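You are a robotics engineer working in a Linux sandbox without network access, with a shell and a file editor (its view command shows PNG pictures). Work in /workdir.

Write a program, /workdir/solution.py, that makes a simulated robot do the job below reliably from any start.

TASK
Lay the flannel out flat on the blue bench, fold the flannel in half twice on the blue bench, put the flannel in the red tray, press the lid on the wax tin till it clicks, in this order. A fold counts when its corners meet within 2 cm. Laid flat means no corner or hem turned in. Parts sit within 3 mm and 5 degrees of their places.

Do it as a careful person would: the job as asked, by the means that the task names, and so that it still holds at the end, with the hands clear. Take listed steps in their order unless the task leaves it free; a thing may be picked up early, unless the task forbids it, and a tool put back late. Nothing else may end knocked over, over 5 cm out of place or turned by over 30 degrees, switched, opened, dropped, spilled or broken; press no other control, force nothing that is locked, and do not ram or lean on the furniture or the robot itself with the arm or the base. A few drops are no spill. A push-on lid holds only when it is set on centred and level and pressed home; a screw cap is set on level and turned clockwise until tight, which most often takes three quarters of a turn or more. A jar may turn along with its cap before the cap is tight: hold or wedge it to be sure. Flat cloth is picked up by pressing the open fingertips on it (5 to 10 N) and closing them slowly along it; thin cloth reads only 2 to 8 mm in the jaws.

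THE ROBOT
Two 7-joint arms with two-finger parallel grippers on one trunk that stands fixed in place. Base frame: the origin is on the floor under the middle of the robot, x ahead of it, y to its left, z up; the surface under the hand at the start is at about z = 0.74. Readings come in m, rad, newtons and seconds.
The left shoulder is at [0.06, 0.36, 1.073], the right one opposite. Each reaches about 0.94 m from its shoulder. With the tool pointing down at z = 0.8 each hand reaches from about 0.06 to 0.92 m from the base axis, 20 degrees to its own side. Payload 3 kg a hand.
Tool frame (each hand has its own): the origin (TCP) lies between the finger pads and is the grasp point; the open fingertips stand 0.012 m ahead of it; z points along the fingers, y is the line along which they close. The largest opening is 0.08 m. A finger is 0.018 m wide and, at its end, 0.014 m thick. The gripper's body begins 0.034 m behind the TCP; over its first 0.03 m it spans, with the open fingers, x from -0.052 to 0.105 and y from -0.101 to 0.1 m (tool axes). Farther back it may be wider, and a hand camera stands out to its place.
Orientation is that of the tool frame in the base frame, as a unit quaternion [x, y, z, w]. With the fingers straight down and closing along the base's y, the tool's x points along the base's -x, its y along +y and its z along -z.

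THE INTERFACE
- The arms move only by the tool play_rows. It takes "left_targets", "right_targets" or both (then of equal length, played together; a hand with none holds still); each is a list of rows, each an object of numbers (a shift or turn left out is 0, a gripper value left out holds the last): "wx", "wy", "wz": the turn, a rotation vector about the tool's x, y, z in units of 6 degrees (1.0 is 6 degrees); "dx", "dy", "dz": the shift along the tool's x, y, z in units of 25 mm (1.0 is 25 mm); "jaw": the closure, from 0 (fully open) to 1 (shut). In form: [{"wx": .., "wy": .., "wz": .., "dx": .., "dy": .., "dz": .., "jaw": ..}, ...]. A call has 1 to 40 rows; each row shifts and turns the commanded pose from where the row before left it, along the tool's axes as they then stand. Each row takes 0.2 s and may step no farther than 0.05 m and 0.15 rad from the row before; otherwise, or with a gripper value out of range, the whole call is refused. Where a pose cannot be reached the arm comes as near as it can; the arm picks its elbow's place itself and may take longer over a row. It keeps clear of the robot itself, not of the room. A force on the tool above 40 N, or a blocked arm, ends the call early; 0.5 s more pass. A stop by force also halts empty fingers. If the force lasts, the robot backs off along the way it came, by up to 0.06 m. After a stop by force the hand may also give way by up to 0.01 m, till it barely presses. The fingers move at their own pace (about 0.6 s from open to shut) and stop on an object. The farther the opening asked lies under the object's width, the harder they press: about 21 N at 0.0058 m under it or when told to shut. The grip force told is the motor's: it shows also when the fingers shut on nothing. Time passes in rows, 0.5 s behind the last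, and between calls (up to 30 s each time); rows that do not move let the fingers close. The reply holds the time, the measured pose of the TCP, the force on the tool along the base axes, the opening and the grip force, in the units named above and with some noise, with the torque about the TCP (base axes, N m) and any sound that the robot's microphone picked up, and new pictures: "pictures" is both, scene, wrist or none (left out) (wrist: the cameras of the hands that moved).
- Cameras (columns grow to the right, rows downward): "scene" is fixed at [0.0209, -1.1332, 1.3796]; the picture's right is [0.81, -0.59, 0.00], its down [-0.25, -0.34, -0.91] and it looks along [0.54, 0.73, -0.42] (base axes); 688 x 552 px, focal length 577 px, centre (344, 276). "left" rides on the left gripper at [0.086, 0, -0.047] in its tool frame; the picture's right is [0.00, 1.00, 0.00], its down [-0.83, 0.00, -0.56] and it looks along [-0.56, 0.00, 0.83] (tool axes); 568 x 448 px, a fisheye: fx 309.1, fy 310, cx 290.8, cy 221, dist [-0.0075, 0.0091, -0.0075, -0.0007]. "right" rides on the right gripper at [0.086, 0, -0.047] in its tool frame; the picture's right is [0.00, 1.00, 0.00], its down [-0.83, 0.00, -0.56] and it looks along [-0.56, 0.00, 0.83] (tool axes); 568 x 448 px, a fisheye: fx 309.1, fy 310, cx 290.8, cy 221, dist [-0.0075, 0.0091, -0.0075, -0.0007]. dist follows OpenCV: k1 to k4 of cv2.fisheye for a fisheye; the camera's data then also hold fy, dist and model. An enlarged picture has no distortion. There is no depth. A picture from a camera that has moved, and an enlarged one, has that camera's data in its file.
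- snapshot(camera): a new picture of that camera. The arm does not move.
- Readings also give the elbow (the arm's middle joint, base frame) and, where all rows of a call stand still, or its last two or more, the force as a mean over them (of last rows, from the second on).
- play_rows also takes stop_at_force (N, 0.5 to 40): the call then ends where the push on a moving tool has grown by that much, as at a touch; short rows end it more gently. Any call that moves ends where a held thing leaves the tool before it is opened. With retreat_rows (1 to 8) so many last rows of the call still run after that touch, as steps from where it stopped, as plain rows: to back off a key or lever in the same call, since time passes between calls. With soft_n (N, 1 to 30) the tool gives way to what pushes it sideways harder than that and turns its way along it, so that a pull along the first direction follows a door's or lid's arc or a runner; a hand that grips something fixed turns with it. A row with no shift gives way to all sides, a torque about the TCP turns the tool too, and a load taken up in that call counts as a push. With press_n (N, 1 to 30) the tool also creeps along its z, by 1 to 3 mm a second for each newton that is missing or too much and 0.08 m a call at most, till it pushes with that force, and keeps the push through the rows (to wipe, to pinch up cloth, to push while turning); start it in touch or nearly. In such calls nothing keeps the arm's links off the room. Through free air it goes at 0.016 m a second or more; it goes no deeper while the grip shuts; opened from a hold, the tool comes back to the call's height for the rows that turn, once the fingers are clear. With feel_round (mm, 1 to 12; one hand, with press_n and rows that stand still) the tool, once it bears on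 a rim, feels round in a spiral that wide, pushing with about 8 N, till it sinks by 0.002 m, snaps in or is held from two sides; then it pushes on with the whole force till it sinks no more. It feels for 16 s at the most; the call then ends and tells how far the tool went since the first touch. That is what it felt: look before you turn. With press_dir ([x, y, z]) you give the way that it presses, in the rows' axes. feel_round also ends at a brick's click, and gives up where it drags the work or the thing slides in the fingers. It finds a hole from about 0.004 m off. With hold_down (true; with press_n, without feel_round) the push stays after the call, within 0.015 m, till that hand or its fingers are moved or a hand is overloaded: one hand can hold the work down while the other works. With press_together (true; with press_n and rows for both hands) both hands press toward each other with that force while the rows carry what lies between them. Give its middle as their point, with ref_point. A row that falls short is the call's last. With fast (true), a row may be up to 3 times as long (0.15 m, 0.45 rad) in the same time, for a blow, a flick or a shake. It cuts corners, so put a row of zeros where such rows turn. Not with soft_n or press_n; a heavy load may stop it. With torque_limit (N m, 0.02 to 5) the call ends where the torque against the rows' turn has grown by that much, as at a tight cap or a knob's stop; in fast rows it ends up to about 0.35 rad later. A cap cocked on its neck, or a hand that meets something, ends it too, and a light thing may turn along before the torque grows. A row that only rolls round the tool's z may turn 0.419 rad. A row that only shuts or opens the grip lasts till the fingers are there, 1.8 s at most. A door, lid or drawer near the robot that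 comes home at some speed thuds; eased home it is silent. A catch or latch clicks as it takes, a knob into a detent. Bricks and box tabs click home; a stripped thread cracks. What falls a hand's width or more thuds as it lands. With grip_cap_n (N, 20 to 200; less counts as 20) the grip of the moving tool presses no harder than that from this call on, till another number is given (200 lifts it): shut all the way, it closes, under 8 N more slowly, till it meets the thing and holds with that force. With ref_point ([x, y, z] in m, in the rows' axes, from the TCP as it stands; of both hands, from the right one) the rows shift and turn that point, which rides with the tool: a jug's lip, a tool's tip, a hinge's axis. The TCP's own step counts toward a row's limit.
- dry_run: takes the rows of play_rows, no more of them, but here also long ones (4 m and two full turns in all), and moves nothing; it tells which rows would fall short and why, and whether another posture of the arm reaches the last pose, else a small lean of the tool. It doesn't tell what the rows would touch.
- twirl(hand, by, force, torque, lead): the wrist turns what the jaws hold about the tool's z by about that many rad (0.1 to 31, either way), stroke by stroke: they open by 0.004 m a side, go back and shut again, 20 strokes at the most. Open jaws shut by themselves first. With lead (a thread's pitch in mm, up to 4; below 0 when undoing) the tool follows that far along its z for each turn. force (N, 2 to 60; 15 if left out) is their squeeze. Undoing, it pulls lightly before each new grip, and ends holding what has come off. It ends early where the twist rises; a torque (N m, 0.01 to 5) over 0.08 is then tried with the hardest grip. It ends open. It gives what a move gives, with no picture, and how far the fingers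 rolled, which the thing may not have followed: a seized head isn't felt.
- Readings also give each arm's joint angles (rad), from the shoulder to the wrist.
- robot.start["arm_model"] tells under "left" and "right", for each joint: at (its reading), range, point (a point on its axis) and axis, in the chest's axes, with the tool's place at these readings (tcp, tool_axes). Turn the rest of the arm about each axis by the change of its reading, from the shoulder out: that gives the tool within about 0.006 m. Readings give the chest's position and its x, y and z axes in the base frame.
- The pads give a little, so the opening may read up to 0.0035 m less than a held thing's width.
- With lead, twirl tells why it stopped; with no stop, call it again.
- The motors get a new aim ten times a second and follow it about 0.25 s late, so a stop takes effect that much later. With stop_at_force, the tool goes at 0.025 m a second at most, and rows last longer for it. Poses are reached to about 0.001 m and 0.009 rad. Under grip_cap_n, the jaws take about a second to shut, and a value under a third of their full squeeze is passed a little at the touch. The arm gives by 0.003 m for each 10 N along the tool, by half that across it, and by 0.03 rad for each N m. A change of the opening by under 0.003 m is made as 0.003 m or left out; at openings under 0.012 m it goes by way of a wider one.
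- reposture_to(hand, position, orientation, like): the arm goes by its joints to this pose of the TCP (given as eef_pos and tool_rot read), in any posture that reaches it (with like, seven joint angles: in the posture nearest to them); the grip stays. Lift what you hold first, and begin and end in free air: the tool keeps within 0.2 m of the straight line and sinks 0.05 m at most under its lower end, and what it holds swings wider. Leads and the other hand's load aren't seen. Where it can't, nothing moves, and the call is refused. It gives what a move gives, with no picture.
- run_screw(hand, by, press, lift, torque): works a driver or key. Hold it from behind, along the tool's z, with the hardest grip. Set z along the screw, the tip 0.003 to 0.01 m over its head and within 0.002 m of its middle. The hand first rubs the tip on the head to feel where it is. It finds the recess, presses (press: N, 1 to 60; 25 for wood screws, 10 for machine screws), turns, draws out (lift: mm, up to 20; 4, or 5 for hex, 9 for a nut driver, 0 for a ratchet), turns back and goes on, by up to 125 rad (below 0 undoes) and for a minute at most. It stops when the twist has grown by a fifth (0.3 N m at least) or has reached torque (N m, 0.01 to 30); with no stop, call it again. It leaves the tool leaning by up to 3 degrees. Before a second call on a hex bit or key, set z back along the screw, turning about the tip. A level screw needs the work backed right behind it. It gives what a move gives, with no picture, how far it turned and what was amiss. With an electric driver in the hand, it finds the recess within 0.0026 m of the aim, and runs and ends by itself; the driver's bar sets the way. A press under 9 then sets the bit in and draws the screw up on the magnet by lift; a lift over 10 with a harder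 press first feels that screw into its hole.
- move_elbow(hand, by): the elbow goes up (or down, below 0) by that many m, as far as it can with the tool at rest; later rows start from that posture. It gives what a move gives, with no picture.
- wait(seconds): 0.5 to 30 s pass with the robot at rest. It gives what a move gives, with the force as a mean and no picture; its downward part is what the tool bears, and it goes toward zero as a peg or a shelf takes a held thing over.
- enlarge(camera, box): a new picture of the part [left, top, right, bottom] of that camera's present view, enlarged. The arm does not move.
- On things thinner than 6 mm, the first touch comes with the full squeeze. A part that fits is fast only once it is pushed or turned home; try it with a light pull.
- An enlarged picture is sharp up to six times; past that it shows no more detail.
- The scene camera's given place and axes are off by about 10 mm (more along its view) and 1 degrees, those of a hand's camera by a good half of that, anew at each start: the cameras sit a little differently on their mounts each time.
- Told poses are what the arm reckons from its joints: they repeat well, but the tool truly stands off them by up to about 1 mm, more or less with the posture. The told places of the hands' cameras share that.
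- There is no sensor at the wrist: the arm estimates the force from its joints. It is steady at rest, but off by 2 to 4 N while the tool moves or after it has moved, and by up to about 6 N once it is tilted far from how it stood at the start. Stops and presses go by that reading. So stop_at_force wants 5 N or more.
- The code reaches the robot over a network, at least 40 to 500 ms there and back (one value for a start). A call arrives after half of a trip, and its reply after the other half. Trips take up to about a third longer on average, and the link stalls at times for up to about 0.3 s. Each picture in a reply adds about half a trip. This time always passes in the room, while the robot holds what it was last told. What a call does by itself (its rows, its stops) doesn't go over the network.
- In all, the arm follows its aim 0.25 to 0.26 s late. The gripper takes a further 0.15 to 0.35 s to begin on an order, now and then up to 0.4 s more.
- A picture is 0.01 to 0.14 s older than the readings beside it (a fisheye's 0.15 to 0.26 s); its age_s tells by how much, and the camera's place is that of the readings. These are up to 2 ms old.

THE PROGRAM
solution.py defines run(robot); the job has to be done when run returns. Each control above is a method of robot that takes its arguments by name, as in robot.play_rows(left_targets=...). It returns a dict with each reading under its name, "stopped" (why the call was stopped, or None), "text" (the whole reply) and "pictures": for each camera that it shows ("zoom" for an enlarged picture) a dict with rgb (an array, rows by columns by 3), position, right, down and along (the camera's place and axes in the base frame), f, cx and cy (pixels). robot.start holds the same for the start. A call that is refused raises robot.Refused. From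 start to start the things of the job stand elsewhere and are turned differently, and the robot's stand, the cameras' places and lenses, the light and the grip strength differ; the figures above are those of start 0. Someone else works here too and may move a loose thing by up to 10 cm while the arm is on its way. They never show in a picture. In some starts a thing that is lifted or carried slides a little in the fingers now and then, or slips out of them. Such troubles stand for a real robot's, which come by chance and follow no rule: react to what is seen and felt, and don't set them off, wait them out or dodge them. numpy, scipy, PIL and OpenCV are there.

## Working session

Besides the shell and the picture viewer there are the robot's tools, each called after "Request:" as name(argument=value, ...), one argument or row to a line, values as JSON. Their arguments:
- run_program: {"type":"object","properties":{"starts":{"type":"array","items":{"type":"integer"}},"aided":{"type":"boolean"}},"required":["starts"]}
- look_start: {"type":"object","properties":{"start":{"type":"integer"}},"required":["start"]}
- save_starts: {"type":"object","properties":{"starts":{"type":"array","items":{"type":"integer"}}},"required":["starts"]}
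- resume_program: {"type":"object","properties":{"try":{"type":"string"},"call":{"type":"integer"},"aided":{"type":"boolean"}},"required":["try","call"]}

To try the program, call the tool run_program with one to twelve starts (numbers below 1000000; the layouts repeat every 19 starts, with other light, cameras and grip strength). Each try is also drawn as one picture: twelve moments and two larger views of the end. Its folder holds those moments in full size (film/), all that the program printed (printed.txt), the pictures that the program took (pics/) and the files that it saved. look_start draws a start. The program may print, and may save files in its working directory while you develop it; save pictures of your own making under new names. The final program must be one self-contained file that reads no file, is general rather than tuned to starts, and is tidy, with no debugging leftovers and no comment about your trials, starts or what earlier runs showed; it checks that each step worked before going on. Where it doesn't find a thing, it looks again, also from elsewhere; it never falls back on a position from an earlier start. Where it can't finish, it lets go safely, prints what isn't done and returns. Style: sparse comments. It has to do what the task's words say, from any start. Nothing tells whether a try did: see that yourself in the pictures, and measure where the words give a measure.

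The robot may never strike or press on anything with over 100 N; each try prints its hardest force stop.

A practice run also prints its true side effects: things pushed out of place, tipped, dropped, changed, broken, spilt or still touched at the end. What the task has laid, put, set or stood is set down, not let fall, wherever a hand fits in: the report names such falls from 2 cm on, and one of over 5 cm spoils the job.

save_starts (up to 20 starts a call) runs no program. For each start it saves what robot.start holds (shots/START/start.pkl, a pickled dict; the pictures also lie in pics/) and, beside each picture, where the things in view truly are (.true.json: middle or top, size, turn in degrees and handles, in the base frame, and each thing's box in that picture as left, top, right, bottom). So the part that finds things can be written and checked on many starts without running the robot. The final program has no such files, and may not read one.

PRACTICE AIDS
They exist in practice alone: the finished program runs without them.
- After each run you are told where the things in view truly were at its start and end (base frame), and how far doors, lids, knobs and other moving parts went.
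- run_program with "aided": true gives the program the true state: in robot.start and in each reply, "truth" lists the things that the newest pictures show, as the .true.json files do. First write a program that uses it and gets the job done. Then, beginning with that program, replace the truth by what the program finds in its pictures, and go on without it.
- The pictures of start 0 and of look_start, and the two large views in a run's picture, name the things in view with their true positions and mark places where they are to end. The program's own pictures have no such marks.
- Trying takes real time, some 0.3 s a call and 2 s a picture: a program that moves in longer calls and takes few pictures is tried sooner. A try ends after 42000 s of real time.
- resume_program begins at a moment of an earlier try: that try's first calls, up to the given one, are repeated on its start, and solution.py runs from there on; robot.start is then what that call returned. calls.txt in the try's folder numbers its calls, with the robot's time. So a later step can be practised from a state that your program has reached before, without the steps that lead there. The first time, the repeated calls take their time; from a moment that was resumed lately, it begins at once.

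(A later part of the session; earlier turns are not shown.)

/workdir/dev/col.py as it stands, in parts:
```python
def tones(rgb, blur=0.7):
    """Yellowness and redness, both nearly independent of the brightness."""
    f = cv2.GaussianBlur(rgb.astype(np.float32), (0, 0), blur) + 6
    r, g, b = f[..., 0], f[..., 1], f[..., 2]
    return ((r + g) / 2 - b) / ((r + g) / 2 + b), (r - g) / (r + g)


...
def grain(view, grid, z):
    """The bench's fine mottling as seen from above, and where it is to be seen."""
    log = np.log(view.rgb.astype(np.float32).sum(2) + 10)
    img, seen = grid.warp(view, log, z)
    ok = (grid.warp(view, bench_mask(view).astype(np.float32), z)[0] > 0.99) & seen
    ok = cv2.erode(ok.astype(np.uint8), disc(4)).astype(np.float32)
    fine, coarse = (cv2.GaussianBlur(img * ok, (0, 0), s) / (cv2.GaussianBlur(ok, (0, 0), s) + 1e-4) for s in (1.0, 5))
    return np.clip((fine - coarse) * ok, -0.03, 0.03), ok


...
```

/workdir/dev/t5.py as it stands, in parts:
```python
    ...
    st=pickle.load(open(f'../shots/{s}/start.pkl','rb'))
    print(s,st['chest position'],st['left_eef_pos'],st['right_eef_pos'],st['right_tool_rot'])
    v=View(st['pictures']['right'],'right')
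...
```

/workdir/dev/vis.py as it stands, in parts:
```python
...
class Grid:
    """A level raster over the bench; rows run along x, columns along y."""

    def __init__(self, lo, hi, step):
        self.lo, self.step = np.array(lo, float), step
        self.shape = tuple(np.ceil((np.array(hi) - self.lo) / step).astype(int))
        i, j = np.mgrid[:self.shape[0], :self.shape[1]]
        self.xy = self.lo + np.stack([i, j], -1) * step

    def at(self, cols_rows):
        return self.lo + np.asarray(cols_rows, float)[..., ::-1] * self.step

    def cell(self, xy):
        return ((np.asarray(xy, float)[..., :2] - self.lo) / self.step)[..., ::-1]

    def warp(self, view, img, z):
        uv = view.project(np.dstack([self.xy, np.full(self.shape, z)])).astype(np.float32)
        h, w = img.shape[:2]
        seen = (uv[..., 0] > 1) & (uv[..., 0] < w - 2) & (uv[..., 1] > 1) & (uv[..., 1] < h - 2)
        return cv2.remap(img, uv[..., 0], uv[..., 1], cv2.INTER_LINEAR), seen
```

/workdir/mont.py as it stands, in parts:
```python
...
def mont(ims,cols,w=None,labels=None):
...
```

View /workdir/tmp/m.png

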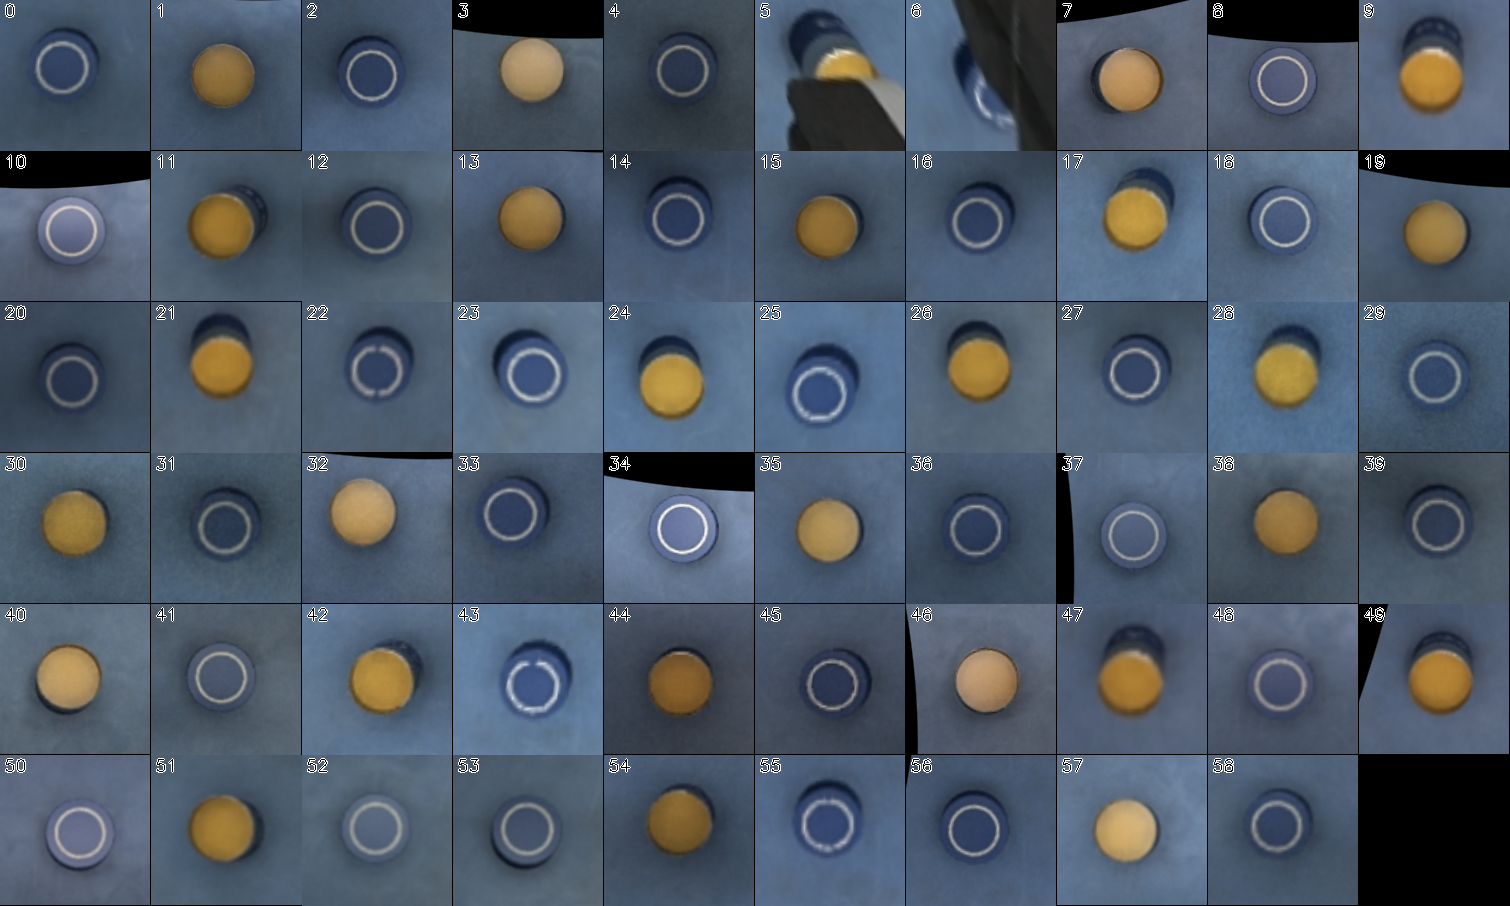

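```bash
mkdir -p /workdir/src; cd /workdir/src; cat > a_core.py <<'E'
"""Spread a flannel, fold it twice, put it in the tray and press the lid on the wax tin."""
import cv2
import numpy as np
from scipy.ndimage import gaussian_filter1d, maximum_filter1d
from scipy.optimize import least_squares
from scipy.spatial.transform import Rotation
import time, pickle  # DBG
LOG = open('log.txt', 'a')  # DBG
def log(*a): print(*a, file=LOG, flush=True)  # DBG
np.set_printoptions(precision=4, suppress=True, linewidth=200)  # DBG

HANDS = ('left', 'right')
SIDE = {'left': 1, 'right': -1}
SHOULDER = {'left': np.array([0.06, 0.36, 1.073]), 'right': np.array([0.06, -0.36, 1.073])}
YAW_MID = {'left': -60.0, 'right': 75.0}
YAW_PLAY = 140.0

BENCH = 0.74
TOUCH = BENCH + 0.014
CLOTH = 0.33
PINCH = 0.036
TRAY_RIM, TRAY_FLOOR, TRAY_SIZE = 0.03, 0.004, 0.245
TIN_HEIGHT, TIN_RADIUS = 0.027, 0.026
LID_HEIGHT, LID_RADIUS, LID_RING = 0.012, 0.028, 0.019


class GiveUp(Exception):
    pass


class Mishap(Exception):
    """A step went wrong; the robot has to let go and look again."""


# ---------------------------------------------------------------- geometry

def norm(v):
    return np.linalg.norm(v, axis=-1)


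def unit(v):
    v = np.asarray(v, float)
    return v / (norm(v)[..., None] + 1e-12)


def cross(a, b):
    return a[..., 0] * b[..., 1] - a[..., 1] * b[..., 0]


def heading(degrees):
    a = np.radians(degrees)
    return np.stack([np.cos(a), np.sin(a)], -1)


def bearing(v):
    return np.degrees(np.arctan2(v[..., 1], v[..., 0]))


def wrap(angle, period=360.0):
    return (angle + period / 2) % period - period / 2


def fit_line(points):
    """Middle, direction (from first to last) and scatter of points."""
    middle = points.mean(0)
    _, s, vt = np.linalg.svd(points - middle, full_matrices=False)
    return middle, vt[0] * np.sign(vt[0] @ (points[-1] - points[0])), s[1] / np.sqrt(len(points))


def meet(a, b):
    return a[0] + a[1] * cross(b[0] - a[0], b[1]) / (cross(a[1], b[1]) + 1e-9)


def to_segment(p, a, b):
    t = np.clip(((p - a) * (b - a)).sum(-1) / (((b - a) ** 2).sum(-1) + 1e-12), 0, 1)
    return norm(p - a - t[..., None] * (b - a))


# ---------------------------------------------------------------- arms

def pose(xy, z, yaw, pitch=0.0):
    """Fingers down; at yaw 0 they close along y with the camera on the robot's side."""
    return np.array([xy[0], xy[1], z, yaw, pitch], float)


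def attitude(p):
    return Rotation.from_euler('ZY', [p[3], 180 + p[4]], degrees=True)


def spare_reach(hand, xy, z):
    return 0.088 + np.sqrt(0.715 ** 2 - (z + 0.207 - SHOULDER[hand][2]) ** 2) - norm(xy - SHOULDER[hand][:2])


def yaw_ok(hand, yaw):
    return abs(yaw - YAW_MID[hand]) <= YAW_PLAY


def body_gap(a, b):
    """The gap between two grippers' bodies and cameras, seen from above."""
    def boxes(p):
        x, y = -heading(p[3]), heading(p[3] + 90)
        return [p[:2] + np.array([u * x + v * y for u in us for v in (-w, w)])
                for us, w in (((-0.052, 0.04), 0.102), ((0.0, 0.11), 0.04))]
    axes = heading(np.array([a[3], a[3] + 90, b[3], b[3] + 90])).T
    return min(np.maximum((p @ axes).min(0) - (q @ axes).max(0), (q @ axes).min(0) - (p @ axes).max(0)).max()
               for p in boxes(a) for q in boxes(b))


def arm_gap(left, right):
    """The least distance from one hand to the other arm, seen from above; below 0 where the arms cross."""
    sl, sr = (SHOULDER[h][:2] for h in HANDS)
    gap = np.minimum(to_segment(left, sr, right), to_segment(right, sl, left))
    return np.where((cross(right - sr, left - sr) > 0) & (cross(left - sl, right - sl) < 0), gap, -gap)


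class Pair:
    """Two hands as one rigid frame: middle, turn (0: the left hand lies along +y), span and each hand's own yaw."""

    def __init__(self, left, right):
        self.middle = (left[:2] + right[:2]) / 2
        self.turn = wrap(bearing(left[:2] - right[:2]) - 90)
        self.span = norm(left[:2] - right[:2])
        self.yaws = {'left': left[3] - self.turn, 'right': right[3] - self.turn}

    def at(self, z, middle=None, turn=None, span=None):
        middle = self.middle if middle is None else middle
        turn = self.turn if turn is None else turn
        span = self.span if span is None else span
        return {h: pose(middle + SIDE[h] * span / 2 * heading(turn + 90), z, turn + self.yaws[h]) for h in HANDS}


class Arms:
    def __init__(self, robot):
        self.robot = robot
        self.state = dict(robot.start)
        self.count = 0  # DBG

    def call(self, name, **arguments):
        t = time.time()  # DBG
        reply = getattr(self.robot, name)(**arguments)
        self.state.update(reply)
        self.count += 1  # DBG
        s = self.state  # DBG
        log(f"#{self.count} {name} t={s['t']} real={time.time() - t:.1f} stop={str(reply.get('stopped'))[:150]}", *[f"{h[0]}:{self.pose(h)} F{s[h + '_contact_force']} w{s[h + '_grip_width']} g{s[h + '_gripper_force']}" for h in HANDS])  # DBG
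        [log('    TRUE', o['own_corners'], o['lies_open'], o['top_z']) for o in reply.get('truth') or [] if o['name'] == 'flannel']  # DBG
        self.truth = {**getattr(self, 'truth', {}), **{o['name']: o for o in reply.get('truth') or []}}  # DBG
        return reply

    def place(self, hand):
        return np.array(self.state[hand + '_eef_pos'], float)

    def rotation(self, hand):
        return Rotation.from_quat(self.state[hand + '_tool_rot'])

    def width(self, hand):
        return self.state[hand + '_grip_width']

    def force(self, hand):
        return np.array(self.state[hand + '_contact_force'], float)

    def pose(self, hand):
        axes = self.rotation(hand).as_matrix()
        yaw = wrap(bearing(axes[:, 1]) - 90 - YAW_MID[hand]) + YAW_MID[hand]
        return np.r_[self.place(hand), yaw, np.degrees(np.arcsin(axes[2, 0]))]

    def poses(self):
        return {h: self.pose(h) for h in HANDS}

    def rows(self, path, step=0.047, twist=8.3):
        """Rows for each hand along a list of {hand: pose}."""
        last = {h: self.pose(h) for h in path[0]}
        at = {h: (self.place(h), self.rotation(h)) for h in last}
        rows = {h: [] for h in last}
        for goal in path:
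            n = max(max(norm(goal[h][:3] - last[h][:3]) / step, norm(goal[h][3:] - last[h][3:]) / twist) for h in last)
            n = max(1, int(np.ceil(n)))
            for h in last:
                for k in range(1, n + 1):
                    p = last[h] + (goal[h] - last[h]) * k / n
                    back = at[h][1].inv()
                    shift = back.apply(p[:3] - at[h][0]) / 0.025
                    turn = (back * attitude(p)).as_rotvec(degrees=True) / 6
                    turn *= min(1, 1.425 / (norm(turn) + 1e-9))
                    rows[h].append(dict(zip(('dx', 'dy', 'dz', 'wx', 'wy', 'wz'), map(float, (*shift, *turn)))))
                    at[h] = (p[:3], at[h][1] * Rotation.from_rotvec(turn * 6, degrees=True))
            last = goal
        return rows

    def play(self, rows, pictures=None, **options):
        n = len(next(iter(rows.values())))
        for first in range(0, n, 40):
            if pictures and first + 40 >= n:
                options['pictures'] = pictures
            reply = self.call('play_rows', **{h + '_targets': r[first:first + 40] for h, r in rows.items()}, **options)
            if reply['stopped']:
                break
        return reply

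    def move(self, *path, step=0.047, opening=None, rest=0, **options):
        rows = self.rows(path, step)
        for r in rows.values():
            r += [dict(dx=0.0) for _ in range(rest)]
            if opening is not None:
                r[0]['jaw'] = closure(opening)
        return self.play(rows, **options)

    def jaws(self, hands, opening, **options):
        return self.play({h: [dict(jaw=closure(opening))] for h in hands}, **options)


def closure(opening):
    return float(1 - opening / 0.08)
E
cat > b_vis.py <<'E'


# ---------------------------------------------------------------- cameras

class View:
    """A hand camera's picture with its lens; mount corrects the told place (shift, turn) in the camera's axes."""

    def __init__(self, picture, hand, mount=None):
        self.rgb = np.ascontiguousarray(picture['rgb'])
        self.hand = hand
        self.k = np.array(picture['dist']) if picture.get('model') == 'fisheye' else None
        self.f = np.array([picture['f'], picture.get('fy', picture['f'])])
        self.c = np.array([picture['cx'], picture['cy']])
        self.told_place = np.array(picture['position'], float)
        self.told_axes = Rotation.from_matrix(np.c_[picture['right'], picture['down'], picture['along']]).as_matrix()
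        self.correct(np.zeros(6) if mount is None else mount)

    def correct(self, mount):
        self.place = self.told_place + self.told_axes @ mount[:3]
        self.axes = self.told_axes @ Rotation.from_rotvec(mount[3:6]).as_matrix()

    def bend(self, t):
        t2 = t * t
        return t * (1 + t2 * (self.k[0] + t2 * (self.k[1] + t2 * (self.k[2] + t2 * self.k[3]))))

    def project(self, points):
        q = (np.asarray(points, float) - self.place) @ self.axes
        if self.k is None:
            scale = 1 / np.maximum(q[..., 2], 1e-6)
        else:
            r = np.hypot(q[..., 0], q[..., 1]) + 1e-12
            t = np.arctan2(r, q[..., 2])
            scale = np.where(t < 1.3, self.bend(t), 9.0) / r
        return q[..., :2] * scale[..., None] * self.f + self.c

    def rays(self, pixels):
        n = (np.asarray(pixels, float) - self.c) / self.f
        r = norm(n) + 1e-12
        t = np.arctan(r) if self.k is None else r.copy()
        for _ in range(0 if self.k is None else 4):
            t += r - self.bend(t)
        return np.concatenate([n * (np.sin(t) / r)[..., None], np.cos(t)[..., None]], -1) @ self.axes.T

    def hit(self, pixels, z):
        d = self.rays(pixels)
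        return self.place + d * ((z - self.place[2]) / np.minimum(d[..., 2], -1e-3))[..., None]


class Grid:
    """A level raster over the bench; rows run along x, columns along y."""

    def __init__(self, low, high, step):
        self.low, self.step = np.array(low, float), step
        self.shape = tuple(np.ceil((np.array(high) - self.low) / step).astype(int))
        self.xy = self.low + np.stack(np.mgrid[:self.shape[0], :self.shape[1]], -1) * step

    def at(self, cells):
        return self.low + np.asarray(cells, float)[..., ::-1] * self.step

    def cell(self, xy):
        return ((np.asarray(xy, float)[..., :2] - self.low) / self.step)[..., ::-1]

    def read(self, image, xy):
        c = np.rint(self.cell(xy)).astype(int)
        return image[np.clip(c[..., 1], 0, self.shape[0] - 1), np.clip(c[..., 0], 0, self.shape[1] - 1)]

    def warp(self, view, z, *images, lowest=None):
        """The images as seen from above on the level z, and where they cover the raster."""
        uv = view.project(np.dstack([self.xy, np.full(self.shape, z)])).astype(np.float32)
        h, w = view.rgb.shape[:2]
        seen = (uv[..., 0] > 1) & (uv[..., 0] < w - 2) & (uv[..., 1] > 1) & (uv[..., 1] < (lowest or h - 2))
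        return (*(cv2.remap(image, uv[..., 0], uv[..., 1], cv2.INTER_LINEAR) for image in images), seen)


def tones(view, blur):
    """Yellowness and redness, both nearly independent of the brightness."""
    r, g, b = cv2.split(cv2.GaussianBlur(view.rgb.astype(np.float32), (0, 0), blur) + 6)
    return ((r + g) / 2 - b) / ((r + g) / 2 + b), (r - g) / (r + g)


def disc(radius):
    return cv2.getStructuringElement(cv2.MORPH_ELLIPSE, (2 * int(radius) + 1,) * 2)


def grow(mask, radius):
    return cv2.dilate(mask.astype(np.uint8), disc(radius)) > 0


def shrink(mask, radius):
    return cv2.erode(mask.astype(np.uint8), disc(radius)) > 0


def largest(mask):
    n, labels, stats, _ = cv2.connectedComponentsWithStats(mask.astype(np.uint8), connectivity=4)
    return labels == 1 + np.argmax(stats[1:, 4]) if n > 1 else np.zeros(mask.shape, bool)


def local_mean(image, mask, sigma):
    w = mask.astype(np.float32)
    return cv2.GaussianBlur(image * w, (0, 0), sigma) / (cv2.GaussianBlur(w, (0, 0), sigma) + 1e-6)


def grain(view, grid, z):
    """The bench's fine mottling as seen from above, and where it is to be seen."""
    yellow, red = tones(view, 1.5)
    blue = ((yellow < -0.045) & (red < 0.02) & (view.rgb.max(2) > 45)).astype(np.float32)
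    light, blue, seen = grid.warp(view, z, np.log(view.rgb.astype(np.float32).sum(2) + 10), blue)
    ok = shrink((blue > 0.99) & seen, 4).astype(np.float32)
    return np.clip((local_mean(light, ok, 1.0) - local_mean(light, ok, 5)) * ok, -0.03, 0.03), ok


def match_grain(views, grid, z, reach):
    """Rows of (view, other view, likeness, pixel, other pixel) for patches of the bench that two views share."""
    maps = [grain(v, grid, z) for v in views]
    half, found = 20, []
    edge = half + reach
    cover = [cv2.blur(ok, (2 * half + 1,) * 2) for _, ok in maps]
    spots = [(i, j) for i in range(edge, grid.shape[0] - edge, 26) for j in range(edge, grid.shape[1] - edge, 26)]
    for a, b in ((a, b) for a in range(len(views)) for b in range(a)):
        for i, j in spots:
            if min(cover[a][i, j], cover[b][i, j]) < 0.85:
                continue
            score = cv2.matchTemplate(maps[b][0][i - edge:i + edge + 1, j - edge:j + edge + 1],
                                      maps[a][0][i - half:i + half + 1, j - half:j + half + 1], cv2.TM_CCOEFF_NORMED)
            _, best, _, (u, v) = cv2.minMaxLoc(score)
            if best < 0.3 or not (0 < u < 2 * reach and 0 < v < 2 * reach):
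                continue
            du, dv = ((p - m) / (2 * (2 * best - p - m) + 1e-9) for m, p in
                      ((score[v, u - 1], score[v, u + 1]), (score[v - 1, u], score[v + 1, u])))
            here, there = grid.at([[j, i], [j + u + du - reach, i + v + dv - reach]])
            found.append((a, b, best, *views[a].project([*here, z]), *views[b].project([*there, z])))
    return np.array(found).reshape(-1, 7)


def calibrate(views):
    """The mounts of both hand cameras and the level at which they see the bench, from the bench's grain."""
    grid = Grid([0.2, -0.8], [1.05, 0.6], 0.002)
    spread = np.array(([0.005] * 3 + [0.01] * 3) * 2 + [0.0005])
    x = np.zeros(13)

    def mounts(x):
        return dict(zip(HANDS, (x * spread)[:12].reshape(2, 6)))

    def apply(x):
        for v in views:
            v.correct(mounts(x)[v.hand])
        return BENCH + x[12] * spread[12]

    def gaps(x):
        level = apply(x)
        out = np.zeros((len(pairs), 2))
        for n, v in enumerate(views):
            for side, sign in ((0, 1), (1, -1)):
                pick = pairs[:, side] == n
                out[pick] += sign * v.hit(pairs[pick, 3 + 2 * side:5 + 2 * side], level)[:, :2]
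        return out * pairs[:, 2:3]

    for reach, scale in ((20, 0.003), (8, 0.001), (3, 0.0006)):
        pairs = match_grain(views, grid, apply(x), reach)
        if len(pairs) < 30:
            break
        x = least_squares(lambda x: np.r_[gaps(x).ravel() / scale, 0.6 * x], x, loss='cauchy').x
    log('CAL', len(pairs), (norm(gaps(x)) < 0.001).sum(), repr(x * spread))  # DBG
    return mounts(x), apply(x)
E
cat > c_find.py <<'E'


# ---------------------------------------------------------------- finding things

def around(image, radius, n=16):
    """The image's values on a circle round each cell."""
    size = image.shape[::-1]
    return np.array([cv2.warpAffine(image, np.float32([[1, 0, -u], [0, 1, -v]]), size, borderMode=cv2.BORDER_REPLICATE)
                     for u, v in radius * heading(np.arange(n) * 360 / n)])


def best_cell(score, grid, seen, radius):
    score = np.where(shrink(seen, radius / grid.step), cv2.GaussianBlur(score, (0, 0), 0.8), -1)
    _, best, _, cell = cv2.minMaxLoc(score)
    return grid.at(cell), best


def spot_lid(view, grid, z):
    """The place of the lid's pale ring on the level z, and how well it shows."""
    light, seen = grid.warp(view, z, np.log(view.rgb[..., 0].astype(np.float32) + 20))
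    inner, ring, outer = (around(light, (LID_RING + d) / grid.step) for d in (-0.006, 0, 0.0055))
    return best_cell(np.sort(ring - np.maximum(inner, outer), 0)[3:9].mean(0), grid, seen, 0.02)


def spot_tin(view, grid, z):
    """The place of the amber wax on the level z, and how well it shows."""
    yellow, seen = grid.warp(view, z, tones(view, 0.6)[0])
    yellow = np.clip(yellow, -0.05, 0.25)
    inner, outer = (around(yellow, (TIN_RADIUS + d) / grid.step) for d in (-0.007, 0.006))
    step = np.minimum(inner, np.minimum(inner.min(0), yellow) + 0.05) - outer
    return best_cell(np.sort(step, 0)[3:9].mean(0), grid, seen, 0.025)


def tray_mask(view):
    yellow, red = tones(view, 0.7)
    rgb = view.rgb.astype(int)
    return ((red > 0.12) & (rgb[..., 1] - rgb[..., 2] < 0.3 * (rgb[..., 0] - rgb[..., 1])) & (rgb[..., 0] > 40)).astype(np.float32)


def near_edge(views, z):
    """The x of the bench's edge on the robot's side, and how well it shows."""
    grid = Grid([0.15, -0.6], [0.55, 0.3], 0.002)
    steps = []
    for view in views:
        light, seen = grid.warp(view, z, np.log(view.rgb.astype(np.float32) + 15))
        step = np.zeros(grid.shape)
        step[2:-2] = np.abs(light[4:] - light[:-4]).mean(2)
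        steps.append(np.ma.array(step, mask=~shrink(seen, 3)))
    steps = np.ma.concatenate(steps, 1)
    profile = np.where(steps.count(1) > 100, np.ma.median(steps, 1).filled(0), 0)
    strong = np.flatnonzero((profile > 0.5 * profile.max()) & (profile == maximum_filter1d(profile, 9)))
    return grid.low[0] + strong[-1] * grid.step, profile.max()


def cloth_share(view):
    """For each pixel, how far it is flannel: 0.5 on the outline."""
    yellow, red = tones(view, 0.6)
    sure = largest((yellow > 0.33) & (red < 0.2))
    n, labels = cv2.connectedComponents(shrink((yellow > 0.14) & (red < 0.2), 1).astype(np.uint8), connectivity=4)
    core = (np.bincount(labels[sure], minlength=n) > 30)[labels] & (labels > 0)
    if core.sum() < 50:
        return np.zeros(yellow.shape, np.float32)
    _, g, b = cv2.split(cv2.GaussianBlur(view.rgb.astype(np.float32), (0, 0), 0.6))
    inner, near = shrink(core, 1), grow(core, 4)
    high, low = (local_mean(g - b, mask, 4) for mask in (inner, ~near))
    return np.maximum(np.clip((g - b - low) / np.maximum(high - low, 15), 0, 1) * near, inner).astype(np.float32)


def outline(mask, grid):
    """The mask's outer border as points 1 mm apart, anticlockwise seen from above."""
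    found = cv2.findContours(mask.astype(np.uint8), cv2.RETR_EXTERNAL, cv2.CHAIN_APPROX_NONE)[0]
    p = gaussian_filter1d(grid.at(max(found, key=len)[:, 0]), 1.0, axis=0, mode='wrap')
    if cross(p, np.roll(p, -1, 0)).sum() < 0:
        p = p[::-1]
    p = np.vstack([p, p[:1]])
    s = np.r_[0, np.cumsum(norm(np.diff(p, axis=0)))]
    t = np.arange(0, s[-1], 0.001)
    return np.c_[np.interp(t, s, p[:, 0]), np.interp(t, s, p[:, 1])]


class Tip:
    """A convex point of an outline; arms run back and ahead from it."""

    def __init__(self, line, index):
        n = len(line)
        back, ahead = (fit_line(line[(index + way * np.arange(3, 20)) % n]) for way in (-1, 1))
        self.index = index
        self.arms = {-1: back[1], 1: ahead[1]}
        self.angle = np.degrees(np.arccos(np.clip(back[1] @ ahead[1], -1, 1)))
        self.point = meet(back, ahead) if 40 < self.angle < 140 else line[index]
        self.blunt = norm(line[(index + np.arange(-4, 5)) % n] - self.point).min()
        self.wavy = max(back[2], ahead[2])
        self.square = 78 < self.angle < 106 and self.blunt < 0.003 and self.wavy < 0.00045


class Cloth:
    """The flannel's footprint: what all the views that cover a spot show as flannel."""

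    def __init__(self, views, z):
        shares = [cloth_share(v) for v in views]
        spots = np.vstack([v.hit(np.argwhere(s > 0.5)[::23, ::-1], z)[:, :2] for v, s in zip(views, shares)])
        spots = spots[norm(spots - [0.6, -0.1]) < 0.8]
        self.area = 0.0
        if len(spots) < 20:
            return
        self.grid = Grid(spots.min(0) - 0.03, spots.max(0) + 0.03, 0.001)
        share, covered = np.ones(self.grid.shape, np.float32), np.zeros(self.grid.shape, bool)
        for view, s in zip(views, shares):
            s, seen = self.grid.warp(view, z, s, lowest=view.c[1] + 0.27 * view.f[1])
            share = np.where(seen, np.minimum(share, s), share)
            covered |= seen
        self.mask = largest((share > 0.5) & covered)
        self.area = self.mask.sum() * 1e-6
        if self.area < 0.003:
            return
        self.whole = not (grow(self.mask, 2) & ~covered).any()
        self.middle = self.grid.xy[self.mask].mean(0)
        self.depth = cv2.distanceTransform(self.mask.astype(np.uint8), cv2.DIST_L2, 3) * 0.001
        self.line = line = outline(self.mask, self.grid)
        a, b = line - np.roll(line, 9, 0), np.roll(line, -9, 0) - line
        self.along = unit(a + b)
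        self.bend = gaussian_filter1d(np.arctan2(cross(a, b), (a * b).sum(1)), 1.0, mode='wrap')
        peaks = (self.bend > 0.6) & (self.bend == maximum_filter1d(self.bend, 13, mode='wrap'))
        self.tips = [Tip(line, i) for i in np.flatnonzero(peaks)]

    def hem(self, tip, way):
        """How many mm the outline runs on from a tip without a sharp turn."""
        ahead = (tip.index + way * np.arange(14, 380)) % len(self.line)
        heads = self.along[ahead] * way
        so_far = unit(self.line[ahead] - tip.point)
        off = (heads * so_far).sum(1) < np.cos(np.radians(32))
        off[:-8] &= off[8:]
        return 14 + (int(np.argmax(off)) if off.any() else len(off))
E
cat > /workdir/dev/tl.py <<'E'
import os,sys,json,glob
os.chdir('/workdir/tmp')
for f in sorted(glob.glob('/workdir/src/[a-e]_*.py')): exec(compile(open(f).read(),f,'exec'))
sys.path.insert(0,'..'); from mont import mont
L=pickle.load(open('layouts.pkl','rb'))
def load(png,mo,hand=None):
    d=json.load(open(png[:-4]+'.json')); d['rgb']=cv2.imread(png)[...,::-1]
    hand=hand or ('left' if 'left' in png else 'right')
    return View(d,hand,mo[hand] if mo else None)
E
cat > /workdir/dev/t6.py <<'E'
exec(open('/workdir/dev/tl.py').read())
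g=Grid([0.25,-0.72],[0.92,0.45],0.002)
ims=[]
for s in range(1,9):
    fs=sorted(glob.glob(f'../runs/003_start{s}/pics/*.png'))
    vs=[load(f,None) for f in fs if 'left' in f or 'right' in f]
    t=time.process_time(); mo,z=calibrate(vs); t1=time.process_time()
    print(s,len(vs),z,'edge',near_edge(vs[2:],z),L[s]['blue bench']['top'][0]-.3375,t1-t)
    for v in vs:
        p,q=spot_lid(v,g,z+LID_HEIGHT); r,w=spot_tin(v,g,z+TIN_HEIGHT)
        print('   ',v.hand,'lid %.3f %.3f  tin %.3f %.3f'%(norm(p-L[s]['wax tin lid']['centre'][:2]),q,norm(r-L[s]['wax tin']['centre'][:2]),w))
    print(time.process_time()-t1)
    for v in (vs[2],vs[4]):
        im=v.rgb[...,::-1].copy(); m=tray_mask(v)>0.5; im[m]=im[m]//2+np.uint8([0,120,0]); ims.append(im)
cv2.imwrite('m.png',mont(ims,4,400))
E
cd /workdir; python3 dev/t6.py
```

```text
1 6 0.7391658239354473 edge (np.float64(0.352), np.float64(0.8057581782341003)) 0.36049999999999993 2.336888665
    left lid 0.666 -0.000  tin 0.273 0.051
    right lid 0.002 0.326  tin 0.003 0.298
    left lid 0.002 0.207  tin 0.004 0.293
    right lid 0.002 0.326  tin 0.002 0.286
    left lid 0.001 0.153  tin 0.004 0.284
    right lid 0.001 0.188  tin 0.269 0.131
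0.900435238
2 6 0.7414172337521517 edge (np.float64(0.302), np.float64(0.7225474119186401)) 0.3105 2.322611363
    left lid 0.002 0.301  tin 0.226 0.079
    right lid 0.000 0.332  tin 0.002 0.212
    left lid 0.000 0.327  tin 0.003 0.296
    right lid 0.000 0.323  tin 0.001 0.298
    left lid 0.000 0.292  tin 0.004 0.291
    right lid 0.002 0.236  tin 0.001 0.283
0.9362400389999994
3 6 0.7416100563986834 edge (np.float64(0.402), np.float64(0.7701470851898193)) 0.4105 2.294332692000001
    left lid 0.001 0.090  tin 0.278 0.042
    right lid 0.252 -0.001  tin 0.238 0.086
    left lid 0.002 0.133  tin 0.004 0.289
    right lid 0.001 0.352  tin 0.001 0.298
    left lid 0.002 0.074  tin 0.004 0.281
    right lid 0.581 -0.001  tin 0.491 0.129
0.9403546089999999
4 6 0.7404481757407191 edge (np.float64(0.252), np.float64(0.7051903605461121)) 0.26049999999999995 2.287278896
    left lid 0.643 0.001  tin 0.288 0.060
    right lid 0.001 0.208  tin 0.001 0.271
    left lid 0.456 -0.000  tin 0.001 0.294
    right lid 0.001 0.392  tin 0.001 0.299
    left lid 0.001 0.093  tin 0.001 0.289
    right lid 0.718 -0.001  tin 0.003 0.217
0.886379315000001
5 6 0.7434411881950369 edge (np.float64(0.302), np.float64(0.7264513969421387)) 0.3105 2.463387866999998
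    left lid 0.794 -0.000  tin 0.003 0.284
    right lid 0.000 0.201  tin 0.003 0.297
    left lid 0.000 0.315  tin 0.003 0.279
    right lid 0.000 0.297  tin 0.003 0.298
    left lid 0.000 0.176  tin 0.626 0.107
    right lid 0.000 0.208  tin 0.003 0.299
0.8961518710000007
6 6 0.7413911932527958 edge (np.float64(0.35), np.float64(0.7444906234741211)) 0.36049999999999993 2.2916548409999997
    left lid 0.559 0.000  tin 0.456 0.073
    right lid 0.001 0.377  tin 0.002 0.300
    left lid 0.001 0.384  tin 0.449 0.079
    right lid 0.001 0.220  tin 0.002 0.299
    left lid 0.001 0.338  tin 0.002 0.273
    right lid 0.001 0.285  tin 0.441 0.129
0.9106846920000002
7 6 0.740766636172512 edge (np.float64(0.302), np.float64(0.6837206482887268)) 0.3105 2.431605344000001
    left lid 0.001 0.216  tin 0.202 0.085
    right lid 0.001 0.404  tin 0.001 0.299
    left lid 0.001 0.251  tin 0.003 0.293
    right lid 0.001 0.390  tin 0.002 0.299
    left lid 0.001 0.252  tin 0.003 0.291
    right lid 0.001 0.359  tin 0.232 0.093
0.9461497750000021
8 6 0.7423179027262402 edge (np.float64(0.352), np.float64(0.7734373211860657)) 0.36049999999999993 2.6203864160000023
    left lid 0.267 0.001  tin 0.232 0.074
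    right lid 0.003 0.377  tin 0.002 0.299
    left lid 0.003 0.239  tin 0.002 0.296
    right lid 0.003 0.344  tin 0.003 0.251
    left lid 0.002 0.135  tin 0.002 0.290
    right lid 0.483 0.007  tin 0.335 0.149
0.9241963690000006
```

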